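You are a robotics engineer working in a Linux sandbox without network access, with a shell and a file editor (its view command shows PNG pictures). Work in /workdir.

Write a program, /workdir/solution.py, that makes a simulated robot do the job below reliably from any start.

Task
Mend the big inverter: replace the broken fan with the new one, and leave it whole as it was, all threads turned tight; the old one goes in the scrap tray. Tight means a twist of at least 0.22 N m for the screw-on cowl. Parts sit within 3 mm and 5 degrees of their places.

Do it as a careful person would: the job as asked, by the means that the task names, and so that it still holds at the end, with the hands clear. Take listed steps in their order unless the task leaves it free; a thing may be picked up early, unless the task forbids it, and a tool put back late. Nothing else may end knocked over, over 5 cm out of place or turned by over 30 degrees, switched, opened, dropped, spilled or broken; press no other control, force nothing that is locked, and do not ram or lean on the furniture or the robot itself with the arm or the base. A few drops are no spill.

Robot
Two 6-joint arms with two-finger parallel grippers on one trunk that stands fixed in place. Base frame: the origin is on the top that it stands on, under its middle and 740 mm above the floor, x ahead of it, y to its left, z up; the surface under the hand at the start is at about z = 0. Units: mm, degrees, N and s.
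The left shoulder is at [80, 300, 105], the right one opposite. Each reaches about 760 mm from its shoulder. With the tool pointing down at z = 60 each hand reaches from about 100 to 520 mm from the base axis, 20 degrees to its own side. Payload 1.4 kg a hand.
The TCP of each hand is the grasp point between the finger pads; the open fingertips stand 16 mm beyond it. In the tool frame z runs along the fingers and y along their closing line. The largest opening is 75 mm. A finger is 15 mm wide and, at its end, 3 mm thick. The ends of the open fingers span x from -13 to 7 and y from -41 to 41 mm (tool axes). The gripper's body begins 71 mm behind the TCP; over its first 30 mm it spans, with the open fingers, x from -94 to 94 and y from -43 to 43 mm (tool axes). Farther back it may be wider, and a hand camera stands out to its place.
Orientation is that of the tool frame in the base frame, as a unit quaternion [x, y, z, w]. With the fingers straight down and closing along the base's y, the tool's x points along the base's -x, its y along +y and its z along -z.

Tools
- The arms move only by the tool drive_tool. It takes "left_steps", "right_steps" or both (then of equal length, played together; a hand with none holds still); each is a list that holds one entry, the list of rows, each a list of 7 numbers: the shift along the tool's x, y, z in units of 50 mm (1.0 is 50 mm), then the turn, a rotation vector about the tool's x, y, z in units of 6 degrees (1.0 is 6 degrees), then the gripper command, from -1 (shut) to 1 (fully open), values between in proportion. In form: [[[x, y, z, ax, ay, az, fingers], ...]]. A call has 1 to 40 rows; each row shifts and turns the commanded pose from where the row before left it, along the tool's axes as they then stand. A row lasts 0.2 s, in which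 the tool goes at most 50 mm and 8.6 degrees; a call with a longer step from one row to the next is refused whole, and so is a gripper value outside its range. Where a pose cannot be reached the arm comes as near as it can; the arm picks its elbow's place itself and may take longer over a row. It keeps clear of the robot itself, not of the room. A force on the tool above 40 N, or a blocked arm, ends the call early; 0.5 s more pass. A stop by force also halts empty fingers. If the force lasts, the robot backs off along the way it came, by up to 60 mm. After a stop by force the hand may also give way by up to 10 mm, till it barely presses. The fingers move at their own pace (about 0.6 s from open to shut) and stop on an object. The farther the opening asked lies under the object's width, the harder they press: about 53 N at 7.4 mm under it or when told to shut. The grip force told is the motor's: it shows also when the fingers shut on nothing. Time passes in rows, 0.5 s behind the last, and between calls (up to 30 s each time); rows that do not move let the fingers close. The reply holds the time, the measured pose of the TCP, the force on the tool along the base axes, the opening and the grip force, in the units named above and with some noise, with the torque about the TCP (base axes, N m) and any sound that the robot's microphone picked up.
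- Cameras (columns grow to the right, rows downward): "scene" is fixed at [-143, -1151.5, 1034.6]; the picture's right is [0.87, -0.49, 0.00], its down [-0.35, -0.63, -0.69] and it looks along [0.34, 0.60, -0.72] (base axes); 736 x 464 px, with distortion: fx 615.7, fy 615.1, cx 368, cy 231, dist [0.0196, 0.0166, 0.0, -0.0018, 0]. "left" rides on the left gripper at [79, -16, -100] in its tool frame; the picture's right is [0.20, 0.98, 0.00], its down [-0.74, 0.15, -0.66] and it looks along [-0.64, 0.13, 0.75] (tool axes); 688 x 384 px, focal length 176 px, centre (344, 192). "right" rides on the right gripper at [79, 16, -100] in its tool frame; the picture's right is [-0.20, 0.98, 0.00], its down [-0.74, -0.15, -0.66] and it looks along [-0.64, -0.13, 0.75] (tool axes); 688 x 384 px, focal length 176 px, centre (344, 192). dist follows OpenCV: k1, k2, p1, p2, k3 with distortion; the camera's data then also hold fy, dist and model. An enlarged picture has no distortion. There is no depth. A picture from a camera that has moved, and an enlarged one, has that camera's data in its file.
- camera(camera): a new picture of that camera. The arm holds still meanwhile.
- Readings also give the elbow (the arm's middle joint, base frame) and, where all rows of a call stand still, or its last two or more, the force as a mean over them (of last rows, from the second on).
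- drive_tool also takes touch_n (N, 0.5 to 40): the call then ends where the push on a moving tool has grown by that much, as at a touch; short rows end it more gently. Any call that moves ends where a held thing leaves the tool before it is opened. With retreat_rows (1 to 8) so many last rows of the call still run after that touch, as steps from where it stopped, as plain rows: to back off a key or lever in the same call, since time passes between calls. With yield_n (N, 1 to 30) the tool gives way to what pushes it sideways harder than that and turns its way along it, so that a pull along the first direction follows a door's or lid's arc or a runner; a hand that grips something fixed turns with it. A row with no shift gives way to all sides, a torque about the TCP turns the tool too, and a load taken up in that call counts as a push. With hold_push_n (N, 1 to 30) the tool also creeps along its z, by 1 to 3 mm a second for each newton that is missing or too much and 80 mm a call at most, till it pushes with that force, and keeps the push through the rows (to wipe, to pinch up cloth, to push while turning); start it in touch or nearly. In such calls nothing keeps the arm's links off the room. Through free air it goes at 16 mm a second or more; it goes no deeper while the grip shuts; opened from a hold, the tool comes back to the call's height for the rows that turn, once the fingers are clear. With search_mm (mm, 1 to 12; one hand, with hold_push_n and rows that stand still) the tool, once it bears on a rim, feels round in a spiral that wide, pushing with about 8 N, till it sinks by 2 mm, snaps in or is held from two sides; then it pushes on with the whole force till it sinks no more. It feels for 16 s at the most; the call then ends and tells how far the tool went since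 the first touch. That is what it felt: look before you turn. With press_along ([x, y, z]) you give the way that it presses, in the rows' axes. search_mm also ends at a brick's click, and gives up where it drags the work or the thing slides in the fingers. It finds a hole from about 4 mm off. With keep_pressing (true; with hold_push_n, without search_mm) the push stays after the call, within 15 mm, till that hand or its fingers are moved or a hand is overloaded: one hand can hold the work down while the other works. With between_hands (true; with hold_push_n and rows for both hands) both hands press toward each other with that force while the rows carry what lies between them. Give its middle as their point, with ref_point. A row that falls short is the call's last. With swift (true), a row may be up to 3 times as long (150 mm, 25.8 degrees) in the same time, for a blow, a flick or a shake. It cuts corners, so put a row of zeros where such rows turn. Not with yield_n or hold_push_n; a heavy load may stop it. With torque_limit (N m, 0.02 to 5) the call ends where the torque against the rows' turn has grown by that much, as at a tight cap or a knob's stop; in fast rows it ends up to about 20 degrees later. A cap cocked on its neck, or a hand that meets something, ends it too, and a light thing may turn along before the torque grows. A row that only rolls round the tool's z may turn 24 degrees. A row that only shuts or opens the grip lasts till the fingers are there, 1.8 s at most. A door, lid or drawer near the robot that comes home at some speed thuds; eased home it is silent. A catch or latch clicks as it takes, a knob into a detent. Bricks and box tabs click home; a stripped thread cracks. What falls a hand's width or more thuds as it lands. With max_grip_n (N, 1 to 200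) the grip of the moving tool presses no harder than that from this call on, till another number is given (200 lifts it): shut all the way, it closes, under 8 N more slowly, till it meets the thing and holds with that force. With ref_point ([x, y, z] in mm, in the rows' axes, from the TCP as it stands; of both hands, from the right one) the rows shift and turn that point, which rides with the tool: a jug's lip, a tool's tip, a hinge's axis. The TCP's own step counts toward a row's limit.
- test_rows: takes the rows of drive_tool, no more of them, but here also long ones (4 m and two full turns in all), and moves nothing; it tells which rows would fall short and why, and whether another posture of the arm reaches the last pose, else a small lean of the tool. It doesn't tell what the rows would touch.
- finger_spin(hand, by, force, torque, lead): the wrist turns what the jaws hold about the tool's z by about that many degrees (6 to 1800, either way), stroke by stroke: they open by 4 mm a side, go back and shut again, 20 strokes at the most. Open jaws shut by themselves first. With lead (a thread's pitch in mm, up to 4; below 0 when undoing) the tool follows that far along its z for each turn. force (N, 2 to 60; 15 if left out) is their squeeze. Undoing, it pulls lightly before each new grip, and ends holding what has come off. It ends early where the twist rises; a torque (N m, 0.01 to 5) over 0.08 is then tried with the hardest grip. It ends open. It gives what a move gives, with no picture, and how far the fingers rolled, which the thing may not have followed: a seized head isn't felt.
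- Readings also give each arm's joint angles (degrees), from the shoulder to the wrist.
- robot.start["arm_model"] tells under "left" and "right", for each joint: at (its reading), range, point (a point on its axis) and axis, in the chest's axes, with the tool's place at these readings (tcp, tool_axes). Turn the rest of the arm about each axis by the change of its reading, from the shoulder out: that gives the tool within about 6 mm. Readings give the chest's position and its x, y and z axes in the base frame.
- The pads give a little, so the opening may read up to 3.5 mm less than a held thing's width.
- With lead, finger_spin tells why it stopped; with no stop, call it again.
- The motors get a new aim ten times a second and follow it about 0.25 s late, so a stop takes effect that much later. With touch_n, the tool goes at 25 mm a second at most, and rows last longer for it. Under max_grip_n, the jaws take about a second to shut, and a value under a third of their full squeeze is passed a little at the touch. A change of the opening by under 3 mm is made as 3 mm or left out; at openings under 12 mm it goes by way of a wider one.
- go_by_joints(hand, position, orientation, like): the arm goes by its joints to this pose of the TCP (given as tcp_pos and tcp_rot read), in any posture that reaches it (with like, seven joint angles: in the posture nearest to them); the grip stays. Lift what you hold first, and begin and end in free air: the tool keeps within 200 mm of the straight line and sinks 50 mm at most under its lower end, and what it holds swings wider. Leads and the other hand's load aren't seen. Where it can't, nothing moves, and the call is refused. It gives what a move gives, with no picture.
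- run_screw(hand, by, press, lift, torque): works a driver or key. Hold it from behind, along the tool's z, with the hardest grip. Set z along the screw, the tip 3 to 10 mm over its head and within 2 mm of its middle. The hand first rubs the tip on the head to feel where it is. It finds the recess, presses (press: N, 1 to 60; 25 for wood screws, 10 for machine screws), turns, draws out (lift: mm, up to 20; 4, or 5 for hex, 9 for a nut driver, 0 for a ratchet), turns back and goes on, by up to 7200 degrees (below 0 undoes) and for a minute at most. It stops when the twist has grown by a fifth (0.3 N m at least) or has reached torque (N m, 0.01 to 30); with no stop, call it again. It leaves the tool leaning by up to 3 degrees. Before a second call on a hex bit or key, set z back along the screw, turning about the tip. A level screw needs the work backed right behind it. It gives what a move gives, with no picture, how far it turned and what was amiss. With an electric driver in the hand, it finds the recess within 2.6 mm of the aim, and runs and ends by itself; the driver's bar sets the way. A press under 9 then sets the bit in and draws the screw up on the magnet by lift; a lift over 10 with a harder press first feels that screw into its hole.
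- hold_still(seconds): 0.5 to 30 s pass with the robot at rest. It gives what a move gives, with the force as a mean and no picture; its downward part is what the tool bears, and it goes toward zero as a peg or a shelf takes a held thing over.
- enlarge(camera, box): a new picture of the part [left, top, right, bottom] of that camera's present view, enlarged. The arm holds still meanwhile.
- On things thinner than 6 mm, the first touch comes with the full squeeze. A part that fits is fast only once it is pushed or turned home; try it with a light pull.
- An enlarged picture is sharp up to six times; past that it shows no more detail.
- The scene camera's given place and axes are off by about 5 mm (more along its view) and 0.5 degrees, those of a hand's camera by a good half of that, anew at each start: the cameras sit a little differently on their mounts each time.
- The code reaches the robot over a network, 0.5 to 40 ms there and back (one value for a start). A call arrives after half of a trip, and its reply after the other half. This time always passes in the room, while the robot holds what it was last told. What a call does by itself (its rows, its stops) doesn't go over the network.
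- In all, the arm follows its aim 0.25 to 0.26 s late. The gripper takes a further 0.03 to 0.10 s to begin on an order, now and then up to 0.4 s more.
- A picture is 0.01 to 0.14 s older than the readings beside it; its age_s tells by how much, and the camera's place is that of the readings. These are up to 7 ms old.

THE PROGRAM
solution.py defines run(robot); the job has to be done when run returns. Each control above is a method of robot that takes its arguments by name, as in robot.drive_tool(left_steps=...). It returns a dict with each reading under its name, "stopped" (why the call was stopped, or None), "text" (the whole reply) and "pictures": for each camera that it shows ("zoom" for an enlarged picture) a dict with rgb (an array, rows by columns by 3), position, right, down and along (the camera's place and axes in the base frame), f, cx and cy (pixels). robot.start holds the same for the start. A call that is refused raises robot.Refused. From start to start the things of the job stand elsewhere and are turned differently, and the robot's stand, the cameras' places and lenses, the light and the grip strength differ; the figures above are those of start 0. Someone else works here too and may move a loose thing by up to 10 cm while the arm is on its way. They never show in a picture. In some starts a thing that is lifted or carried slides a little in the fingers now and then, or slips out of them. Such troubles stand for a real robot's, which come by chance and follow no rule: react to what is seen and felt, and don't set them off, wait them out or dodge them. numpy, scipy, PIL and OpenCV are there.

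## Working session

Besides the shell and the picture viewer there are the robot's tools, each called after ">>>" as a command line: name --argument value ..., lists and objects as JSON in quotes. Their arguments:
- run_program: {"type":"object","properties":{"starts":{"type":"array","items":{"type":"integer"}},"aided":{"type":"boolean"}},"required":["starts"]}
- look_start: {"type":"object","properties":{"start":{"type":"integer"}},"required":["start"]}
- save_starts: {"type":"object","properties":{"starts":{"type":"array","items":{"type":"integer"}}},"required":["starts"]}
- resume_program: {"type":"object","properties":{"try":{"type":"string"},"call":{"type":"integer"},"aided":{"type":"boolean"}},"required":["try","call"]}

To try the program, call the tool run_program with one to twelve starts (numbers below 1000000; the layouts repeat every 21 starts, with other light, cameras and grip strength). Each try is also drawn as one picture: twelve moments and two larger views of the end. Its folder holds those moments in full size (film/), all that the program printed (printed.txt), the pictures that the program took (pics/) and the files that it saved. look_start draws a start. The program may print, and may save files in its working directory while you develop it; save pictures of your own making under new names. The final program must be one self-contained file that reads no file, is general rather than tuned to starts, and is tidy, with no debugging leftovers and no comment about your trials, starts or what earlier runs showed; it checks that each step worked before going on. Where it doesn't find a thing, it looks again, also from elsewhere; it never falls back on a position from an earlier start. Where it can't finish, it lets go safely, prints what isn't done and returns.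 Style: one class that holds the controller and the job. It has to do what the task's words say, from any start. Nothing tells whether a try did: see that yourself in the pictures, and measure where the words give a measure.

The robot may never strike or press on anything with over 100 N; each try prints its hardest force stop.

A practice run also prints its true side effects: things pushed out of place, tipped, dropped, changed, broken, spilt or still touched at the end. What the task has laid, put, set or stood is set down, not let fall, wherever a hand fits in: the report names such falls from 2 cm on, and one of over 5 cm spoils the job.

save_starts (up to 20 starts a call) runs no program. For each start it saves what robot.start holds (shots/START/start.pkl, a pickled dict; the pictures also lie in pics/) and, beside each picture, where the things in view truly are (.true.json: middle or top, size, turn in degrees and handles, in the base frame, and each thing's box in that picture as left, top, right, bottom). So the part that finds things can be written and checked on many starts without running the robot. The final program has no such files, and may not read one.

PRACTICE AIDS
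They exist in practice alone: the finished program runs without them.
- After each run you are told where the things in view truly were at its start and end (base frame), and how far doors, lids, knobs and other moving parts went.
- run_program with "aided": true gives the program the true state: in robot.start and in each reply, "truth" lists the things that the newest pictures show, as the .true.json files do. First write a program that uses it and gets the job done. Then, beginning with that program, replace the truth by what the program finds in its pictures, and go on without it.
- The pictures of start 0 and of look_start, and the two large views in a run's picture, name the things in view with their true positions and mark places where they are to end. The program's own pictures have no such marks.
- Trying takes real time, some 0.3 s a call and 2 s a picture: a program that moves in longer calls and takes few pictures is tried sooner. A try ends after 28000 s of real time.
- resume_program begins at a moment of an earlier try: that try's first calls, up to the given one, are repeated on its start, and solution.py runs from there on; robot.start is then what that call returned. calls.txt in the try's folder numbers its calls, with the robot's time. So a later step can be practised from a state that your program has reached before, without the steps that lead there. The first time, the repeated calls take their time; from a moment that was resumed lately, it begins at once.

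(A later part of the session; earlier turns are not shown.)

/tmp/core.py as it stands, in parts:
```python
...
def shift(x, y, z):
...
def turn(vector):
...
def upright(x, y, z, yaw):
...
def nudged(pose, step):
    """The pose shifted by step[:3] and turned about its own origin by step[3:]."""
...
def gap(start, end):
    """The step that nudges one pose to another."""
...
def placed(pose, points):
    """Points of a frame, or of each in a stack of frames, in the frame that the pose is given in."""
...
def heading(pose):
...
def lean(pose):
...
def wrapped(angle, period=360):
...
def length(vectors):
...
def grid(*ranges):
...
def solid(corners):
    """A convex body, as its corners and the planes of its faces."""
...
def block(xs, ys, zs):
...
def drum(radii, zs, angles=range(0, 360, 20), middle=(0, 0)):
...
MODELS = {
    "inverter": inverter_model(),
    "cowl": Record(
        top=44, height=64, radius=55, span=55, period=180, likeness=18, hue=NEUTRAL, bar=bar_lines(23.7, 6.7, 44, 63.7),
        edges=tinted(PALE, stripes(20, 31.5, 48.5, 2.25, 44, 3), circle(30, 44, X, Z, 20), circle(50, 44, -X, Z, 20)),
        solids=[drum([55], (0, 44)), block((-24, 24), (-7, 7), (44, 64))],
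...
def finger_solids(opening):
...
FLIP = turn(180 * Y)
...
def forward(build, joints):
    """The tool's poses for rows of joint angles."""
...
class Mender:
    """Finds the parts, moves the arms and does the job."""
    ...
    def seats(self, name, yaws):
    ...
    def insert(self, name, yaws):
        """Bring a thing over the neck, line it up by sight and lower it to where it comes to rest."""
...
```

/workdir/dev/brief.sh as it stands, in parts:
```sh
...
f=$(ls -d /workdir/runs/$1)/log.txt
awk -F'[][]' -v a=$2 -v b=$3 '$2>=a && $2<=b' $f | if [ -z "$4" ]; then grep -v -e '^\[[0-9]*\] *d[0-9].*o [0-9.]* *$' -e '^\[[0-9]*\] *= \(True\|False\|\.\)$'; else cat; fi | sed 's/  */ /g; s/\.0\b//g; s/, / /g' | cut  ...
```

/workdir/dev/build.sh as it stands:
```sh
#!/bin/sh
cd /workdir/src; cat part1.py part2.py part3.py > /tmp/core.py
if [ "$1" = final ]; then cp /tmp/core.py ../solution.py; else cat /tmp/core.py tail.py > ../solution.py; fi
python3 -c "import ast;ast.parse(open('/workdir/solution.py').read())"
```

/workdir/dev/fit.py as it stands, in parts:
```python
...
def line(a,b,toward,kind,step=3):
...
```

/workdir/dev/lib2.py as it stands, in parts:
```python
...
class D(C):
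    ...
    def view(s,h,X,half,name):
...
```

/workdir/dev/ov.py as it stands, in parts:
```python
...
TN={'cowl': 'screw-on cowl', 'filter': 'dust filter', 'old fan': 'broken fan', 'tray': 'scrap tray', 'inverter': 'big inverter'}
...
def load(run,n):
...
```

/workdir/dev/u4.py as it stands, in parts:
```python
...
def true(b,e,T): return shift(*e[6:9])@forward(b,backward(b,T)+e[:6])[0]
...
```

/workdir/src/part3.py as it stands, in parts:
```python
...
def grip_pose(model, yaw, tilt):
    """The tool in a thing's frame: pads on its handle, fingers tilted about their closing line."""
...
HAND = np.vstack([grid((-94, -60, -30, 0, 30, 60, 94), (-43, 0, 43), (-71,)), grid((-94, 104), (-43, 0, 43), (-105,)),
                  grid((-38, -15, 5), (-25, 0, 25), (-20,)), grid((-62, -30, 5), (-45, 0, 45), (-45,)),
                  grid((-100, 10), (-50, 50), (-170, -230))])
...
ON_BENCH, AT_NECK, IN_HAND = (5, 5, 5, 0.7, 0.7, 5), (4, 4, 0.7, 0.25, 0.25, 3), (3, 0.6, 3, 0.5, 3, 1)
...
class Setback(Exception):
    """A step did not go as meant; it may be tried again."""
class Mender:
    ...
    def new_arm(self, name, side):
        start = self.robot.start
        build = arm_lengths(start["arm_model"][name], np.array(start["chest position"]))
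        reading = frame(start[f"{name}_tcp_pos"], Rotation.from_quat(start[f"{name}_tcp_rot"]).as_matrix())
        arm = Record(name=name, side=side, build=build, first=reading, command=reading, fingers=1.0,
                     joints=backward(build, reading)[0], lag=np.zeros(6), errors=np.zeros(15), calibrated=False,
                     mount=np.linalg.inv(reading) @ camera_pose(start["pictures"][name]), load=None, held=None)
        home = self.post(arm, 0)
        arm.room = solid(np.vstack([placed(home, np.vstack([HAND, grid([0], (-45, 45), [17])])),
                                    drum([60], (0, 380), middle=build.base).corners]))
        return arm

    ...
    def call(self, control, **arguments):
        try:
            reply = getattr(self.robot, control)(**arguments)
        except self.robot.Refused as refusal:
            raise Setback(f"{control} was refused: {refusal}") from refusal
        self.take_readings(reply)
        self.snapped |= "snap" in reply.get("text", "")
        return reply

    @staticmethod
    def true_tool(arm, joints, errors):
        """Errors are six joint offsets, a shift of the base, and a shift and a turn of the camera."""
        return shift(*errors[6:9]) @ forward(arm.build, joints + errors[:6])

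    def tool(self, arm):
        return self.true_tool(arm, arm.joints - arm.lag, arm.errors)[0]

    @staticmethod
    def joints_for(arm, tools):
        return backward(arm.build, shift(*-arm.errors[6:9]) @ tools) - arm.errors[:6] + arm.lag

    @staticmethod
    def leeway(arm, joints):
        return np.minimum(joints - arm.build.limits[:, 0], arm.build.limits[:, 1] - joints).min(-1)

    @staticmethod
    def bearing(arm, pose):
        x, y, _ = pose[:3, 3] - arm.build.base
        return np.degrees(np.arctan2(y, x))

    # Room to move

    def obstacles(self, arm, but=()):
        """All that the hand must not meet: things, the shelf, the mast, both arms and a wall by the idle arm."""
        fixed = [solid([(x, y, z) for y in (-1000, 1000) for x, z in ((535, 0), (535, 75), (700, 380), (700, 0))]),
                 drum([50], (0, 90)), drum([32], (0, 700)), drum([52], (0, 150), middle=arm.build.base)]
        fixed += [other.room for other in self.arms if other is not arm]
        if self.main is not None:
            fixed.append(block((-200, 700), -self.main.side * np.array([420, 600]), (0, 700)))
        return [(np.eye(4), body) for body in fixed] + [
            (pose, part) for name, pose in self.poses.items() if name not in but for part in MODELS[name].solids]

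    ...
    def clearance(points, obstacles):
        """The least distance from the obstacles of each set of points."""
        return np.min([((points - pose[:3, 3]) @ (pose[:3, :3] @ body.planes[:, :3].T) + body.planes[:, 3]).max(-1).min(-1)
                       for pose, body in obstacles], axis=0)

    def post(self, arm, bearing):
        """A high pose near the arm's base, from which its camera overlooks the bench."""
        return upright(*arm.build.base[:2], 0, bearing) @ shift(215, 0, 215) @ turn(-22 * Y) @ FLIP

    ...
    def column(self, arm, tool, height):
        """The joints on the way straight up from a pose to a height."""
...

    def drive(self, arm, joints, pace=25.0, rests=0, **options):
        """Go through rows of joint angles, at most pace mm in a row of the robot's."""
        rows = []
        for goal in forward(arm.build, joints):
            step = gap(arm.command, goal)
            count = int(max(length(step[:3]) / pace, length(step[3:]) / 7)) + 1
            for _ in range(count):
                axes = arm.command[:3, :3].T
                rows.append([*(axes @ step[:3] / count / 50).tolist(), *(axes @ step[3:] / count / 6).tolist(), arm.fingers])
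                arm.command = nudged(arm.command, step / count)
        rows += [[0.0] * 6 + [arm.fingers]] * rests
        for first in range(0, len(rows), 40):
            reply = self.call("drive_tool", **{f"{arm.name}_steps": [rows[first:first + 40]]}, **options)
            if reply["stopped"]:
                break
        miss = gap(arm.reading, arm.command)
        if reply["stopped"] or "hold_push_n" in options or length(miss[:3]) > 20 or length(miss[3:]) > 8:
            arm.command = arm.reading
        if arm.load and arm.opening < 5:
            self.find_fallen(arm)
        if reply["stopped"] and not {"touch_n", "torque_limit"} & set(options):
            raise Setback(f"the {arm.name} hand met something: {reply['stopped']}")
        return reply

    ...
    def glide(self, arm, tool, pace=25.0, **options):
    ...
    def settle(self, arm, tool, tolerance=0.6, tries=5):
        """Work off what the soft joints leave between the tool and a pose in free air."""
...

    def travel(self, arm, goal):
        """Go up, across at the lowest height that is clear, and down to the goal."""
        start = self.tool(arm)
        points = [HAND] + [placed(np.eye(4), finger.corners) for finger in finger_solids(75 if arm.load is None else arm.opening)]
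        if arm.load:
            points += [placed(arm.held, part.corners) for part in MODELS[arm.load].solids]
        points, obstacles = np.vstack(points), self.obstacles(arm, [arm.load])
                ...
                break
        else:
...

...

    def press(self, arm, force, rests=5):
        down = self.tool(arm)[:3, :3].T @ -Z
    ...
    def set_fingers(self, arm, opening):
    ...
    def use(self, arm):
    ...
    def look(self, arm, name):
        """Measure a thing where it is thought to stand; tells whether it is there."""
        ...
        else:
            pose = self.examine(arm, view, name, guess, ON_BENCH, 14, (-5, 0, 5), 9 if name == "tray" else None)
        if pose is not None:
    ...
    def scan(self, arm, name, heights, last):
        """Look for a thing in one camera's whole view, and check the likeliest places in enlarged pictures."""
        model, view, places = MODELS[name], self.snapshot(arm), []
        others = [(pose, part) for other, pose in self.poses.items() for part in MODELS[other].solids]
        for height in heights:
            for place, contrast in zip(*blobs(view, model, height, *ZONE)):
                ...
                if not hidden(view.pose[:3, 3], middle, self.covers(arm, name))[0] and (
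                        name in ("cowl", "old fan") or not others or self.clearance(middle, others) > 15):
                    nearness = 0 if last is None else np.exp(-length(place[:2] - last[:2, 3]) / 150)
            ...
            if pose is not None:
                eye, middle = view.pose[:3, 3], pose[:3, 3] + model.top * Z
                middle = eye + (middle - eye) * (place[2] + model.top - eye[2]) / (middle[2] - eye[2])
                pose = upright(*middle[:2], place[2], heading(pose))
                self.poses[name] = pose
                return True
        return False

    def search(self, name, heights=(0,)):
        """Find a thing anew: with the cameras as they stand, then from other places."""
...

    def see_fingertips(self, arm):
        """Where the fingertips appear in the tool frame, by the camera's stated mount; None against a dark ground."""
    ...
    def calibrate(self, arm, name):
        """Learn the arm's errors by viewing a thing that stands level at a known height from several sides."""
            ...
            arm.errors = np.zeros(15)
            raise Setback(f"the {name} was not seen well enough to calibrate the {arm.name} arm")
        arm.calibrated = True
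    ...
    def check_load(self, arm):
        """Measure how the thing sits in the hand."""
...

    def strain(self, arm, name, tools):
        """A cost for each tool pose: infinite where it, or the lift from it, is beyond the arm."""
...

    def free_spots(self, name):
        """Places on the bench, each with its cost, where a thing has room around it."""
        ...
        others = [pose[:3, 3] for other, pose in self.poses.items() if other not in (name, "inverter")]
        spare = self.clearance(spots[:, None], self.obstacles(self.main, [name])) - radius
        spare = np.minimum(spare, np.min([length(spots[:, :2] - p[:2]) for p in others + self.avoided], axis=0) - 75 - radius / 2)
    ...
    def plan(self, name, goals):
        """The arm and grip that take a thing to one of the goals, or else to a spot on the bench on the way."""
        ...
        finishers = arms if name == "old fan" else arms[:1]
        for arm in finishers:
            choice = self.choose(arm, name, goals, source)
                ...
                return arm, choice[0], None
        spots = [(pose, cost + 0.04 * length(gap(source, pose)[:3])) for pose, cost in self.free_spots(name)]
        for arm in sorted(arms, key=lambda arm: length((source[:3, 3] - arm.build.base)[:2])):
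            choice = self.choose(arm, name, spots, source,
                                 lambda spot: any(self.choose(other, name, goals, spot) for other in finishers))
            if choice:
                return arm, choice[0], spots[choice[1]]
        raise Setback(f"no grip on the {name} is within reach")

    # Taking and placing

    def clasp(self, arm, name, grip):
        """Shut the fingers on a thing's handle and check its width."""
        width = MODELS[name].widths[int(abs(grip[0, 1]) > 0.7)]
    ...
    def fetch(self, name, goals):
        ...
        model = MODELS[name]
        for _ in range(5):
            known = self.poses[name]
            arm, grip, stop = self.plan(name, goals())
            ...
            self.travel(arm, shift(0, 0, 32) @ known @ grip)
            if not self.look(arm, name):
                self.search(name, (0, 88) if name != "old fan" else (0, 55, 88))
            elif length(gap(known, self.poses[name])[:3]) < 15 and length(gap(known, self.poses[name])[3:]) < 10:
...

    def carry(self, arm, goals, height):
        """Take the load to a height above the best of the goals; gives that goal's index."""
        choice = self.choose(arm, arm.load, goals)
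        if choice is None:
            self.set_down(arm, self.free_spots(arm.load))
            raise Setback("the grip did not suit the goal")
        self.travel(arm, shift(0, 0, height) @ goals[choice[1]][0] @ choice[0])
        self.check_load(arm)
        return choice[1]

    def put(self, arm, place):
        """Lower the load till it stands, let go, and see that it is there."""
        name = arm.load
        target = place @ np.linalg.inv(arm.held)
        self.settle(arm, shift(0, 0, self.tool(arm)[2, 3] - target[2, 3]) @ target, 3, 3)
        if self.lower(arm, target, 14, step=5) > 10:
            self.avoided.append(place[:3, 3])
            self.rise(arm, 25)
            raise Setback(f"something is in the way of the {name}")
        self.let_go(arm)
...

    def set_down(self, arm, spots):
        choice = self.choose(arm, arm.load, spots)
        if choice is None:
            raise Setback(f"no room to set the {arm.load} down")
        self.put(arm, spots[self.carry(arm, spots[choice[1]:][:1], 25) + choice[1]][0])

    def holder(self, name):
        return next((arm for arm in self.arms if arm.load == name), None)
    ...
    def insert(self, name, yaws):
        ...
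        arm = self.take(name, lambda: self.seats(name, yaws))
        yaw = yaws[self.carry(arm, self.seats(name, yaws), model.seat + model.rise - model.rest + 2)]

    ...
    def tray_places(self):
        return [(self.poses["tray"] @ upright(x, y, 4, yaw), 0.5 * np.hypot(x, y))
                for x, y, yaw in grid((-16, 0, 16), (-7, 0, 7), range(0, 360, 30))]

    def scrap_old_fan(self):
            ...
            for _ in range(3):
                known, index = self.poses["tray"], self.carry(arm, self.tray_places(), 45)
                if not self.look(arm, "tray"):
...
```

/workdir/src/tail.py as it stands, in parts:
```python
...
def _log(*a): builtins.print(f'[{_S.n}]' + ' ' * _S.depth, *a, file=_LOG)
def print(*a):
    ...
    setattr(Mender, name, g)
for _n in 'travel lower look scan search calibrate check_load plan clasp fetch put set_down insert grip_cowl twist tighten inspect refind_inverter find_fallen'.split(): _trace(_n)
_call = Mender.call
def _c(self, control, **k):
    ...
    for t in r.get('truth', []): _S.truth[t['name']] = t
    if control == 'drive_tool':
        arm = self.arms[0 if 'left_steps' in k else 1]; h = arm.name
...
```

View /workdir/pics/a.png

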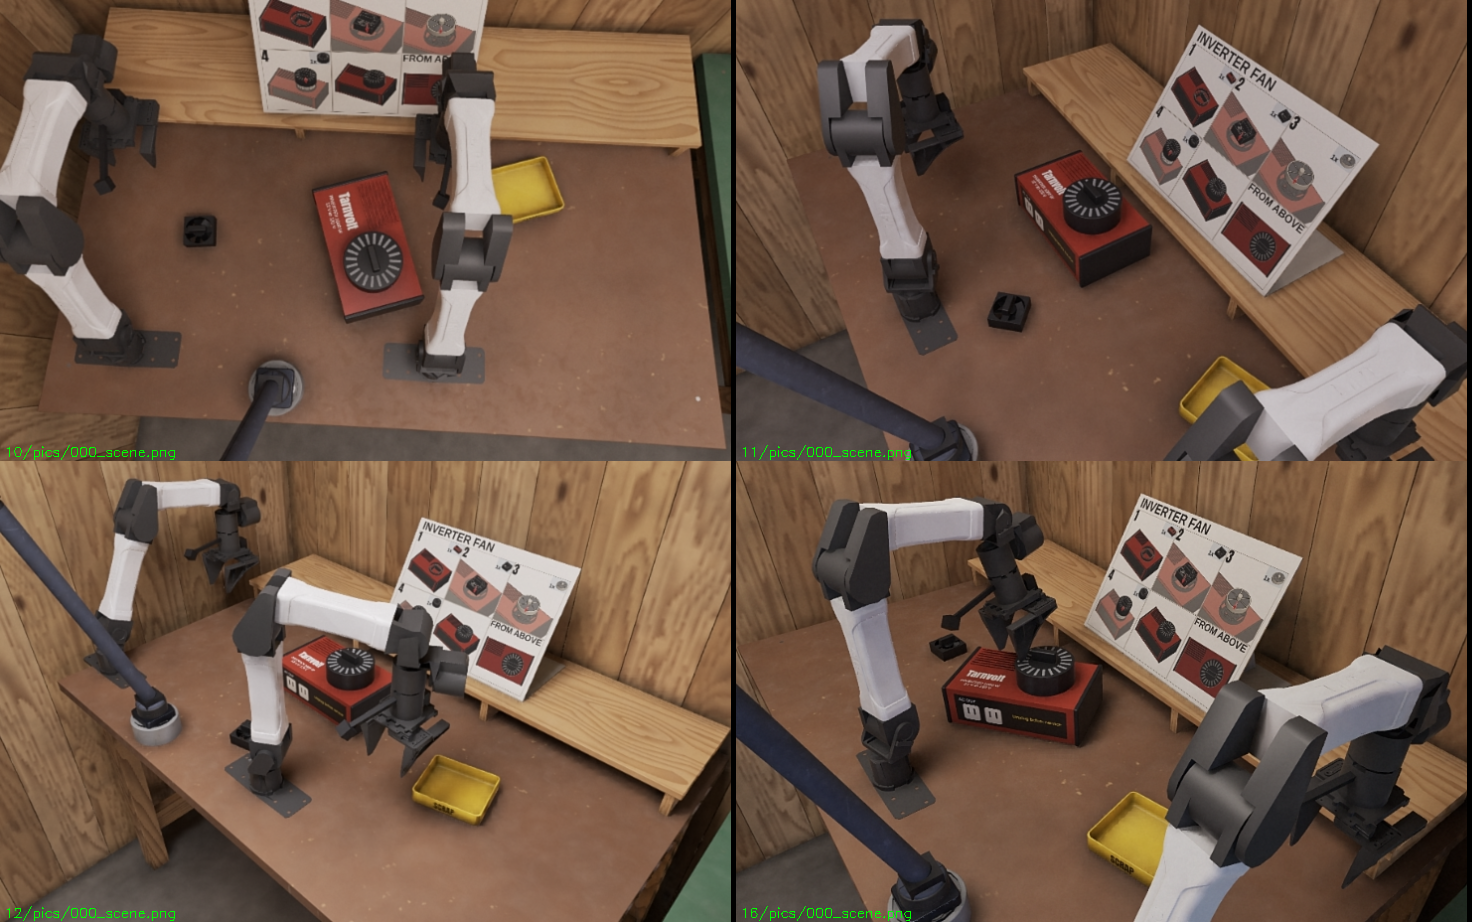

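```bash
cd /workdir && grep -h -i -e short -e reach runs/021_*/log.txt | grep -v PRINT | sed 's/.*o [0-9.]* //' | cut -c1-330 | sort | uniq -c | sort -rn | head -5; for d in runs/02[01]_*; do echo -n "$d: "; grep -h -E 'v[0-9]+ (tray|new fan)' $d/log.txt | sed -E 's/.*v[0-9]+ (tray|new fan).*truth \(\[([-0-9]+)[.0-9]*, ([-0-9]+)[.0-9]*\].*/\1 \2,\3/' | grep -v truth | sort -s -k1,1 | uniq | head -8 | tr '\n' ';'; echo; done; cat dev/ev.py dev/st.py
```

```text
runs/020_start0: new fan 253,-46;new fan 254,-44;new fan 269,-355;tray 198,-585;
runs/020_start1: new fan 148,126;new fan 150,133;new fan 261,41;new fan 266,47;new fan 319,-222;tray 344,-570;
runs/020_start2: new fan 451,57;tray 431,-522;
runs/020_start3: new fan 349,-87;new fan 352,-86;new fan 313,-399;tray 235,-614;
runs/021_start10: new fan 299,188;tray 422,-478;
runs/021_start11: new fan 190,200;tray 414,-150;
runs/021_start12: new fan 121,-170;tray 296,-593;
runs/021_start4: new fan 132,170;new fan 131,175;new fan 354,-198;tray 334,-570;
runs/021_start5: new fan 307,-90;new fan 354,-62;new fan 359,-58;new fan 325,-345;tray 273,-618;
runs/021_start6: new fan 334,-36;new fan 340,-33;new fan 356,-308;tray 256,-532;
runs/021_start7: new fan 133,89;new fan 133,95;new fan 282,-215;tray 210,-457;
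runs/021_start9: new fan 99,9;new fan 98,16;new fan 338,-194;tray 297,-566;
import sys,glob,os,time; sys.path.insert(0,'/workdir/dev')
os.environ['OMP_NUM_THREADS']='1'; os.environ['OPENBLAS_NUM_THREADS']='1'
from ov import *
from multiprocessing import Pool
cv2.setNumThreads(1)
names=sys.argv[1].split(',')
for k,v in os.environ.items():
    if k.startswith('P_'): setattr(core,k[2:],eval(v))
def job(a):
    run,n=a; s=load(run,n); t=s.t
    if (s.name.replace(' ','') not in names and names!=['all']) or not t: return
    m=MODELS[s.name]; T=t.get('T',np.eye(4)); c=np.array([*t['centre'][:2],t['foot_top_z'][0]])
    if s.name=='inverter': c=c+upright(0,0,0,t['yaw'])[:3,0]*45
    loose=s.spread[0]>10
    near=length(((T@s.guesses[0])[:3,3]-c))<abs(s.offsets).max()+(25 if loose else 8)
    if not near and n%3: return
    p,ok,share,count=redo(s); p=T@p; d=p[:3,3]-c; yaw=wrapped(heading(p)-t['yaw'],m.period)
    right=length(d)<(35 if loose else 13) and abs(yaw)<(7 if loose else 4) and (loose or abs(lean(p)-t['tilt'])<3)
    kind=('good' if right else 'WRONG') if ok else ('MISS' if near else 'none')
    return s.name+('/hand' if s.spread[1]<1 else ''),kind,f'{run}:{n} {share:.2f}/{count} d{np.round(d).astype(int).tolist()} y{yaw:.0f} l{lean(p):.0f}'.replace(', ',','),share
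jobs=[]
for r in sys.argv[2:]:
    for d in sorted(glob.glob(f'/workdir/runs/{int(r.split(".")[0]):03d}_start{r.partition(".")[2] or "*"}')):
        run=f'{int(r.split(".")[0])}.{d.split("start")[-1]}'
        jobs+=[(run,n) for n in range(1,len(glob.glob(d+'/v*.pkl'))+1)]
t0=time.time()
with Pool(2) as P: res=[r for r in P.map(job,jobs,4) if r]
for name in sorted({r[0] for r in res}):
    R=[r for r in res if r[0]==name]; g=[r[3] for r in R if r[1]=='good']; no=[r[3] for r in R if r[1]=='none']
    print(name,'good',len(g),np.percentile(g,[0,10,50]).round(2) if g else '','none',len(no),round(max(no),2) if no else '')
    for k in ('WRONG','MISS'):
        L=[r[2] for r in R if r[1]==k]
        if L: print('   ',k,len(L),' | '.join(L[:8]))
print(round(time.time()-t0),'s')
import sys,pickle,glob; sys.path.insert(0,'/workdir/dev')
from ov import *
np.set_printoptions(precision=1, suppress=True, linewidth=200)
def state(run,n=None):
    d=rundir(run); L=sorted(int(f.split('state')[-1][:-4]) for f in glob.glob(d+'/state*.pkl'))
    n=L[-1] if n is None else n
    m=Mender.__new__(Mender); vars(m).update(pickle.load(open(f'{d}/state{n}.pkl','rb'))); return m
```

```bash
cd /workdir && grep -h -E 'new fan' runs/021_start5/log.txt | grep -E 'v[0-9]|PRINT|search' | cut -c1-150 | head -12; grep -h -A1 -E 'left the|heard' runs/021_start5/log.txt | cut -c1-200 | head; ls runs/021_start10; grep -h -i -e 'short' -e 'reach' runs/021_start10/calls.txt | head -3 | cut -c1-400; grep -h -B4 'fell short' runs/021_start10/log.txt | head -6 | cut -c1-260
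```

```text
[42] search new fan
[44]      v16 new fan FAIL <524.5 -274.0 1.4 y76.6 l0.2> 0.33 25  truth ([307.0, -90.0], 0.0, 26.0, 0)
[45]      v17 new fan FAIL <533.7 -410.9 -0.9 y68.1 l0.4> 0.27 35  truth ([307.0, -90.0], 0.0, 26.0, 0)
[46]      v18 new fan FAIL <61.8 332.7 1.1 y80.6 l0.9> 0.26 35  truth ([307.0, -90.0], 0.0, 26.0, 0)
[48]      v19 new fan FAIL <327.5 -533.8 1.4 y74.1 l0.2> 0.18 23  truth ([307.0, -90.0], 0.0, 26.0, 0)
[49]      v20 new fan FAIL <304.0 -584.8 0.5 y78.4 l0.1> 0.12 15  truth ([307.0, -90.0], 0.0, 26.0, 0)
[50]      v21 new fan FAIL <360.4 -184.4 0.1 y73.3 l0.0> 0.02 1  truth ([307.0, -90.0], 0.0, 26.0, 0)
[52]      v22 new fan OK <322.6 -76.5 10.0 y12.8 l4.3> 0.50 26  truth ([307.0, -90.0], 0.0, 26.0, 0)
[229]       v51 new fan FAIL <343.2 -82.1 5.2 y77.6 l0.1> 0.11 13  truth ([354.0, -62.0], 0.0, 22.0, 0)
[229]   search new fan (0 88)
[231]        v52 new fan FAIL <530.0 -122.8 89.2 y84.1 l0.5> 0.35 7  truth ([354.0, -62.0], 0.0, 22.0, 0)
[232]        v53 new fan FAIL <295.3 -183.2 86.3 y80.3 l0.6> 0.22 18  truth ([354.0, -62.0], 0.0, 22.0, 0)
[192]     d4 <325.0 -344.5 109.8 y44.0 l10.3> e [ 1.  -0.1 -3.5  0.  -0.1 -0.1] F [-1.7, 1.6, -3.3] Tz 0.05 o 11.2  ['heard: pop']
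[193]     d6 <327.9 -345.4 149.3 y43.7 l11.1> e [ 2.8 -0.9 -2.4  0.1 -0.9 -0.4] F [-2.3, 1.9, -2.8] Tz 0.03 o 11.2  
--
[286]    d10 <324.3 -344.2 101.8 y44.4 l10.7> e [ 0.5  0.3 12.9 -0.1 -0.1 -0.2] F [-3.9, 1.9, -2.5] Tz -0.04 o 11.2 STOP row 6  the force on the tool changed by as muc ['heard: snap']
[287]    d1 <324.4 -344.3 101.8 y44.4 l10.6> e [ 0.1 -0.2 -0.  -0.   0.   0. ] F [-3.3, -0.2, -1.4] Tz -0.05 o 27.2  
calls.txt
film
film.png
log.txt
pics
printed.txt
solution.py
state0.pkl
state132.pkl
state165.pkl
state206.pkl
state35.pkl
v1.pkl
v10.pkl
v11.pkl
v12.pkl
v13.pkl
v14.pkl
v15.pkl
v16.pkl
v17.pkl
v18.pkl
v19.pkl
v2.pkl
v20.pkl
v21.pkl
v22.pkl
v23.pkl
v24.pkl
v25.pkl
v26.pkl
v27.pkl
v28.pkl
v29.pkl
v3.pkl
v30.pkl
v31.pkl
v32.pkl
v33.pkl
v34.pkl
v4.pkl
v5.pkl
v6.pkl
v7.pkl
v8.pkl
v9.pkl
[212]       d4 <294.2 195.6 117.9 y96.4 l31.3> e [-0.5 -0.2 41.9  1.4 -0.7  0.2] F [5.6, 8.8, 2.9] Tz -0.04 o 30.0  
[213]       d6 <294.3 195.8 117.8 y96.4 l31.3> e [ 1.2 -0.8 41.8  1.3 -0.7 -0.1] F [5.4, 8.7, 2.6] Tz -0.01 o 30.0  
[214]       d6 <294.2 195.8 117.8 y96.4 l31.3> e [ 1.1 -0.8 41.8  1.3 -0.7 -0.1] F [4.5, 8.2, 3.4] Tz -0.04 o 30.0  
[215]       d6 <294.2 195.8 117.8 y96.4 l31.3> e [ 1.1 -0.8 41.8  1.3 -0.7 -0.1] F [4.8, 5.9, 2.7] Tz -0.05 o 30.0  
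[215] PRINT Setback: the right hand fell short.
--
```

```bash
cd /workdir && cp -r src src_v1 && python3 - <<'E'
p='src/part3.py'; s=open(p).read()
def rep(a,b,n=1):
    global s
    assert s.count(a)>=1,a
    assert n!=1 or s.count(a)==1,a
    s=s.replace(a,b)
def between(a,b,new):
    global s
    i=s.index(a); j=s.index(b,i); s=s[:i]+new+s[j:]
rep("load=None, held=None)","load=None, held=None,\n                     barred=[])")
rep("shift(215, 0, 215) @ turn(-22 * Y) @ FLIP","shift(170, 0, 205) @ turn(-12 * Y) @ FLIP")
between("    def drive(self","        rows += [[0.0] * 6",'''    @staticmethod
    def rows_for(arm, joints, pace, turn_pace):
        """The robot's rows from the commanded pose through rows of joint angles, and the pose where they end."""
        rows, pose = [], arm.command
        for goal in forward(arm.build, joints):
            step = gap(pose, goal)
            count = int(max(length(step[:3]) / pace, length(step[3:]) / turn_pace)) + 1
            for _ in range(count):
                axes = pose[:3, :3].T
                rows.append([*(axes @ step[:3] / count / 50).tolist(), *(axes @ step[3:] / count / 6).tolist(), arm.fingers])
                pose = nudged(pose, step / count)
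        return rows, pose

    def drive(self, arm, joints, pace=25.0, rests=0, **options):
        """Go through rows of joint angles, at most pace mm in a row of the robot's."""
        rows, arm.command = self.rows_for(arm, joints, pace, 7)
''')
between("    def travel(self","    def press(",'''    def route(self, arm, goal):
        """The joints for going up, across at the lowest height that is clear, and down to the goal."""
        start = self.tool(arm)
        points = [HAND] + [finger.corners for finger in finger_solids(75 if arm.load is None else arm.opening)]
        if arm.load:
            points += [placed(arm.held, part.corners) for part in MODELS[arm.load].solids]
        points, fixed, things = np.vstack(points), self.furniture(arm), self.things(arm.load)
        margin = 8 if arm.calibrated else 22
        fixed_margin = min(4, self.clearance(placed(start, points), fixed) - 4)
        floor = LOOSE_HEIGHT + margin if length(gap(start, goal)[:2]) > 60 else margin
        for height in np.arange(max(start[2, 3], goal[2, 3]), 290, 8):
            up, down = (self.column(arm, pose, height) for pose in (start, goal))
            across = np.linspace(up[-1], down[-1], int(abs(down[-1] - up[-1]).max() / 3) + 2)
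            swept = placed(self.true_tool(arm, across, arm.errors), points)
            if (self.clearance(swept, fixed).min() > fixed_margin and self.clearance(swept, things).min() > margin
                    and swept[..., 2].min() > floor):
                return up, across[::-2][::-1], down[::-1]
        raise Setback(f"no clear way for the {arm.name} hand")

    def follow(self, arm, up, across, down):
        top, end = self.true_tool(arm, down[[0, -1]], arm.errors)
        if abs(up[-1] - up[0]).max() > 0.4:
            self.drive(arm, up[1:])
        self.drive(arm, across, 30)
        if top[2, 3] > end[2, 3] + 2:
            self.settle(arm, top, 5, 2)
            self.drive(arm, down[1:], 15)
        self.settle(arm, end, 2.5, 3)
        if length(gap(self.tool(arm), end)[:3]) > 12:
            raise Setback(f"the {arm.name} hand fell short")

    def travel(self, arm, goal):
        self.follow(arm, *self.route(arm, goal))

    def approach(self, arm, tool, height):
        """Travel to a height above a pose, or bar that pose from later plans if the arm can't get down to it."""
        try:
            legs = self.route(arm, shift(0, 0, height) @ tool)
            joints = np.vstack([*legs, self.column(arm, tool, tool[2, 3] + height)[::-1]])
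            rows = self.rows_for(arm, joints[::-(len(joints) // 30 + 1)][::-1], np.inf, np.inf)[0]
            if "fall short" in self.call("test_rows", **{f"{arm.name}_steps": [rows]})["text"]:
                raise Setback(f"the {arm.name} arm would fall short")
        except Setback:
            arm.barred.append(tool)
            return False
        self.follow(arm, *legs)
        return True

    def lower(self, arm, tool, beyond=0.0, touch=6, step=3.0):
        """Go down to a pose, or so far beyond it, in short steps that keep to the line.

        It ends where something is in the way, and gives the height that is left.
        """
        top, halts = self.tool(arm)[2, 3] - tool[2, 3], 0
        for count, height in enumerate(np.linspace(top, -beyond, int(abs(top + beyond) / step) + 2)[1:]):
            before = self.tool(arm)[2, 3]
            arm.command = nudged(arm.command, 0.7 * gap(arm.command, arm.reading))
            reply = self.glide(arm, shift(0, 0, height) @ tool, step * 0.7, touch_n=touch + 4 * halts if count else 18)
            halts = halts + 1 if reply["stopped"] and before - self.tool(arm)[2, 3] < 1.2 else 0
            if halts == 2:
                break
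        return self.tool(arm)[2, 3] - tool[2, 3]

''')
between("    def obstacles(self","    @staticmethod\n    def clearance",'''    def furniture(self, arm):
        """What stands fixed in a hand's way: the shelf, the mast, both arms, and a wall beyond the idle arm."""
        fixed = [solid([(x, y, z) for y in (-1000, 1000) for x, z in ((535, 0), (535, 75), (700, 380), (700, 0))]),
                 drum([50], (0, 90)), drum([32], (0, 700)), drum([52], (0, 150), middle=arm.build.base)]
        fixed += [other.room for other in self.arms if other is not arm]
        if self.main is not None:
            fixed.append(block((-200, 700), -self.main.side * np.array([420, 600]), (0, 700)))
        return [(np.eye(4), body) for body in fixed]

    def things(self, but=None):
        return [(pose, part) for name, pose in self.poses.items() if name != but for part in MODELS[name].solids]

''')
rep("""        return np.min([((points - pose[:3, 3]) @ (pose[:3, :3] @ body.planes[:, :3].T) + body.planes[:, 3]).max(-1).min(-1)
                       for pose, body in obstacles], axis=0)""","""        least = np.full(points.shape[:-2], np.inf)
        for pose, body in obstacles:
            heights = (points - pose[:3, 3]) @ (pose[:3, :3] @ body.planes[:, :3].T) + body.planes[:, 3]
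            least = np.minimum(least, heights.max(-1).min(-1))
        return least""")
rep("ZONE = ","LOOSE_HEIGHT = 64\nZONE = ")
# search
rep("""        others = [(pose, part) for other, pose in self.poses.items() for part in MODELS[other].solids]
""","")
rep("or not others or self.clearance(middle, others) > 15","or self.clearance(middle, self.things()) > 15")
rep("""                eye, middle = view.pose[:3, 3], pose[:3, 3] + model.top * Z
                middle = eye + (middle - eye) * (place[2] + model.top - eye[2]) / (middle[2] - eye[2])
                pose = upright(*middle[:2], place[2], heading(pose))
                self.poses[name] = pose
""","""                eye, middle = view.pose[:3, 3], pose[:3, 3] + model.top * Z
                if spread is ON_BENCH:
                    middle = eye + (middle - eye) * (place[2] + model.top - eye[2]) / (middle[2] - eye[2])
                self.poses[name] = upright(*middle[:2], place[2], heading(pose))
""")
between("    def search(self","    def see_fingertips",'''    def lookouts(self, last):
        """The cameras to search with, one after the other; the arms are taken to new places in between."""
        arms = sorted(self.arms, key=lambda arm: (arm is not self.main, arm.side))
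        if last is not None:
            yield min(arms, key=lambda arm: length(gap(self.tool(arm), last)[:3]))
        yield None
        for arm in arms:
            bearings = -arm.side * np.array((0, 40, 75, -40, -75) if arm is self.main else (0, 40, 75))
            aim = -arm.side * 30 if last is None else self.bearing(arm, last)
            for bearing in sorted(bearings, key=lambda bearing: abs(bearing - aim)):
                self.use(arm)
                self.travel(arm, self.post(arm, bearing))
                yield arm
                yield None

    def search(self, name, heights=(0,)):
        """Find a thing anew: with the cameras as they stand, then from other places."""
        last = self.poses.get(name)
        for arm in self.lookouts(last):
            if self.scan(arm, name, heights, last):
                return
        raise Setback(f"the {name} was not found")

''')
rep("self.clearance(middle, self.things()) > 15","self.clearance(middle, self.things(name)) > 15")
rep("""            raise Setback(f"the {name} was not seen well enough to calibrate""","""            self.search(name, (known[2, 3],))
            raise Setback(f"the {name} was not seen well enough to calibrate""")
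# choosing
between("    def strain(self","    def free_spots",'''    def strain(self, arm, name, tools, margin):
        """A cost for each tool pose: infinite where it is barred, or it or the lift from it is too near a joint's end."""
        joints = self.joints_for(arm, tools)
        lifted = self.joints_for(arm, shift(0, 0, MODELS[name].rise) @ tools)
        leeway = np.minimum(self.leeway(arm, joints), self.leeway(arm, lifted))
        costs = 0.1 * abs(joints[:, 5]) + 0.3 * abs(joints[:, 4] - 90) + 2 * np.maximum(10 - leeway, 0)
        costs = np.where(leeway > margin, costs, np.inf).reshape(tools.shape[:-2])
        for barred in arm.barred:
            costs[abs((tools - barred) / (0.14, 0.14, 0.14, 30)).max((-1, -2)) < 1] = np.inf
        return costs

    def choose(self, arm, name, goals, margin, source=None, accept=None):
        """The best grip (a new one at source, else the one held) and the index of a goal for it, or None."""
        model, obstacles = MODELS[name], self.furniture(arm) + self.things(name)
        if source is None:
            grips, costs = np.linalg.inv(arm.held)[None], np.zeros(1)
        else:
            ways = grid(model.grips, (-15, 0, 10, 20, 30))
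            grips = np.array([grip_pose(model, *way) for way in ways])
            endwise = (ways[:, 0] % 180 == 90) * (model.widths[1] > model.widths[0])
            costs = self.strain(arm, name, source @ grips, margin) + 0.4 * abs(ways[:, 1] - 12) + 6 * endwise
            costs[self.clearance(placed(source @ grips, HAND), obstacles) < 5] = np.inf
        poses = np.array([pose for pose, _ in goals]).reshape(-1, 1, 4, 4)
        costs = costs + self.strain(arm, name, poses @ grips, margin) + np.array([cost for _, cost in goals])[:, None]
        refused = set()
        for flat in np.argsort(costs, axis=None)[:3000]:
            goal, grip = np.unravel_index(flat, costs.shape)
            if np.isinf(costs[goal, grip]):
                break
            if goal not in refused and self.clearance(placed(poses[goal, 0] @ grips[grip], HAND), obstacles) > 5:
                if accept is None or accept(poses[goal, 0]):
                    return grips[grip], goal
                refused.add(goal)
        return None

''')
rep("self.obstacles(self.main, [name])","self.furniture(self.main) + self.things(name)")
between("        for arm in finishers:","        raise Setback(f\"no grip on",'''        spots = [(pose, cost + 0.04 * length(gap(source, pose)[:3])) for pose, cost in self.free_spots(name)]
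        for margin in (7, 3):
            for arm in finishers:
                choice = self.choose(arm, name, goals, margin, source)
                if choice:
                    return arm, choice[0], None
            for arm in sorted(arms, key=lambda arm: length((source[:3, 3] - arm.build.base)[:2])):
                choice = self.choose(arm, name, spots, margin, source,
                                     lambda spot: any(self.choose(other, name, goals, 9, spot) for other in finishers))
                if choice:
                    return arm, choice[0], spots[choice[1]]
''')
between("        for _ in range(5):\n            known","            if not self.look(arm, name):\n                self.search(name, (0, 88) if",'''        for _ in range(25):
            known = self.poses[name]
            arm, grip, stop = self.plan(name, goals())
            self.use(arm)
            if not arm.calibrated:
                self.calibrate(arm, name)
                continue
            self.set_fingers(arm, model.widths[int(abs(grip[0, 1]) > 0.7)] + 17)
            if not self.approach(arm, known @ grip, 32):
                continue
''')
between("    def carry(self","    def put(self",'''    def carry(self, arm, goals, height):
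        """Take the load to a height above the best of the goals; gives that goal's index, or None if none suits."""
        for _ in range(25):
            choice = self.choose(arm, arm.load, goals, 2)
            if choice is None:
                break
            if self.approach(arm, goals[choice[1]][0] @ choice[0], height):
                self.check_load(arm)
                return choice[1]
        return None

    def deliver(self, arm, goals, height):
        index = self.carry(arm, goals, height)
        if index is None:
            self.set_down(arm, self.free_spots(arm.load))
            raise Setback("the grip did not suit the goal")
        return index

''')
between("    def set_down(self","    def holder",'''    def set_down(self, arm, spots):
        index = self.carry(arm, spots, LOOSE_HEIGHT + 8)
        if index is None:
            raise Setback(f"no room to set the {arm.load} down")
        self.put(arm, spots[index][0])

''')
rep("self.lower(arm, target, 14, step=5) > 10","self.lower(arm, target, 14, step=6) > 10")
rep("yaws[self.carry(arm,","yaws[self.deliver(arm,")
rep("self.carry(arm, self.tray_places(), 45)","self.deliver(arm, self.tray_places(), 45)")
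rep("""0.5 * np.hypot(x, y))
                for x, y, yaw in grid((-16, 0, 16), (-7, 0, 7), range(0, 360, 30))]""","""np.hypot(x, y) + 0.2 * abs(wrapped(yaw, 90)))
                for x, y, yaw in grid((-7, 0, 7), (-7, 0, 7), range(0, 360, 15))]""")
rep("(-5, 0, 5), 9 if name == \"tray\" else None)","(-5, 0, 5))")
open(p,'w').write(s)
p='src/tail.py'; s=open(p).read()
rep("'travel lower","'travel approach lower")
rep("    if control == 'drive_tool':","    if control == 'test_rows' and 'fall short' in r['text']: _log('   test', r['text'][:260].replace('\\n', ' '))\n    if control == 'drive_tool':")
open(p,'w').write(s)
E
dev/build.sh; cat dev/pl.py; sed -n 1,14p dev/ov.py
```

```text
import sys,pickle; sys.path.insert(0,'/workdir/dev')
from cam import *; from mont import mont
def pl(f,c,z,half,yaw,gam=.55):
    cam=pickle.load(open(f,'rb')); res=half/300; im=cam.plan(c,z,half,res,yaw); im=np.ascontiguousarray((255*(im/255.)**gam).astype(np.uint8)[:,:,::-1]); n=im.shape[0]//2
    for k in range(-int(half//10),int(half//10)+1):
        for j in range(-int(half//10),int(half//10)+1):
            cv2.circle(im,(int(round(n+k*10/res)),int(round(n+j*10/res))),1+(k==0 or j==0),(0,255,0),-1)
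    cv2.putText(im,f'{f[-7:]} z={z}',(4,16),0,.5,(255,255,0),1)
    return im[:600,:600]
if __name__=='__main__':
    c=(252.4,-196.6)
    L=[pl(f'/workdir/runs/014_start8/{n}.pkl',c,z,60,-78) for z in (86,) for n in ('p1','p2','p3')]+[pl(f'/workdir/runs/013_start8/{n}.pkl',c,z,60,-78) for n,z in (('p1',80),('p3',80),('f2',103))]
    cv2.imwrite('/workdir/pics/a.png',np.vstack([np.hstack(L[:3]),np.hstack(L[3:])]))
import sys, pickle, cv2, numpy as np
sys.path.insert(0,'/tmp')
import core
from core import *
import __main__; __main__.Record=Record
TN={'cowl': 'screw-on cowl', 'filter': 'dust filter', 'old fan': 'broken fan', 'tray': 'scrap tray', 'inverter': 'big inverter'}
def rundir(run):
    import glob
    a,_,b=run.partition(".")
    return glob.glob(f"/workdir/runs/{int(a):03d}_start{b or chr(42)}")[0]
def load(run,n):
    import glob
    d=rundir(run)
    name,v,guesses,offsets,spread,bodies,r,p,t=pickle.load(open(f'{d}/v{n}.pkl','rb'))
```

```bash
cd /workdir && cat > dev/plans.py <<'E'
import sys,pickle,json,glob,time; sys.path.insert(0,'/workdir/dev')
from ov import *
def mk(s):
    m=Mender(Record(start=pickle.load(open(f'/workdir/shots/{s}/start.pkl','rb')))); T={}
    for f in glob.glob(f'/workdir/shots/{s}/pics/*.true.json')+glob.glob(f'/workdir/shots/{s}/*.true.json'):
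        d=json.load(open(f))
        for t in (d if isinstance(d,list) else d.get('things',d)): T[t['name']]=t
    c=T['screw-on cowl']['centre']; m.poses['inverter']=upright(*c[:2],0,T['big inverter']['yaw'])
    m.main=m.arms[int(c[1]<0)]
    for n in('new fan','tray'): t=T[TN.get(n,n)]; m.poses[n]=upright(*t['centre'][:2],0,t['yaw'])
    for a in m.arms: a.lag=np.zeros(6)
    return m
if __name__=='__main__':
  for s in range(21):
    m=mk(s); out=[str(s)]; t0=time.time()
    for n in('cowl','filter'):
        m.poses[n]=m.poses['inverter']@shift(0,0,MODELS[n].seat); sp=m.free_spots(n); g,i=m.choose(m.main,n,sp,7,m.poses[n]) or (None,None)
        if g is None: out.append(n+' NONE'); continue
        m.poses[n]=sp[i][0]; out.append(f'{n} {sp[i][0][0,3]:.0f},{sp[i][0][1,3]:.0f}')
    m.poses['old fan']=m.poses['inverter']@shift(0,0,55)
    for n,goals in(('old fan',m.tray_places()),('new fan',m.seats('new fan',[(0,0),(180,0)]))):
        try:
            a,g,stop=m.plan(n,goals); out.append(f'| {n} {"main" if a is m.main else "OTHER"} tilt{180-lean(g):.0f} {"" if stop is None else "via %.0f,%.0f"%tuple(stop[0][:2,3])}')
        except Setback as e: out.append(str(e))
    print(*out,f'{time.time()-t0:.1f}s')
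E
python3 dev/plans.py
```

```text
0 cowl 405,-503 filter 130,-128 | old fan main tilt10  | new fan main tilt10  0.3s
1 cowl 155,-96 filter 205,-421 | old fan main tilt10  | new fan main tilt10  0.4s
2 cowl 255,-400 filter 230,50 | old fan main tilt10  | new fan main tilt30  0.4s
3 cowl 405,-597 filter 155,-472 | old fan main tilt10  | new fan main tilt10  0.3s
4 cowl 255,-372 filter 430,-372 | old fan main tilt10  | new fan main tilt30  0.4s
5 cowl 430,-494 filter 155,-469 | old fan main tilt10  | new fan main tilt10  0.4s
6 cowl 430,-506 filter 155,-56 | old fan main tilt10  | new fan main tilt10  0.3s
7 cowl 255,-13 filter 405,-363 | old fan main tilt10  | new fan main tilt10  0.4s
8 cowl 255,-422 filter 430,-147 | old fan main tilt10  | new fan main tilt30  0.4s
9 cowl 230,-394 filter 155,-144 | old fan main tilt10  | new fan main tilt30  0.4s
10 cowl 230,30 filter 355,-320 | old fan main tilt10  | new fan main tilt30  0.3s
11 cowl 380,76 filter 230,376 | old fan main tilt30  | new fan main tilt0 via 230,201 0.4s
12 cowl 430,-446 filter 280,-421 | old fan main tilt10  | new fan main tilt10  0.5s
13 cowl 405,-473 filter 155,-148 | old fan main tilt10  | new fan main tilt10  0.3s
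14 cowl 155,-121 filter 255,-396 | old fan main tilt10  | new fan main tilt30  0.4s
15 cowl 230,-394 filter 230,-219 | old fan main tilt10  | new fan main tilt10  0.5s
16 cowl 230,135 filter 430,85 | old fan main tilt10  | new fan main tilt10  0.3s
17 cowl 180,-87 filter 230,63 | old fan main tilt10  | new fan OTHER tilt10 via 355,138 0.4s
18 cowl 355,-473 filter 180,-448 | old fan main tilt10  | new fan main tilt10  0.4s
19 cowl 430,-524 filter 180,-449 | old fan main tilt10  | new fan main tilt10  0.4s
20 cowl 130,-484 filter 180,-209 | old fan main tilt10  | new fan main tilt10  0.4s
```

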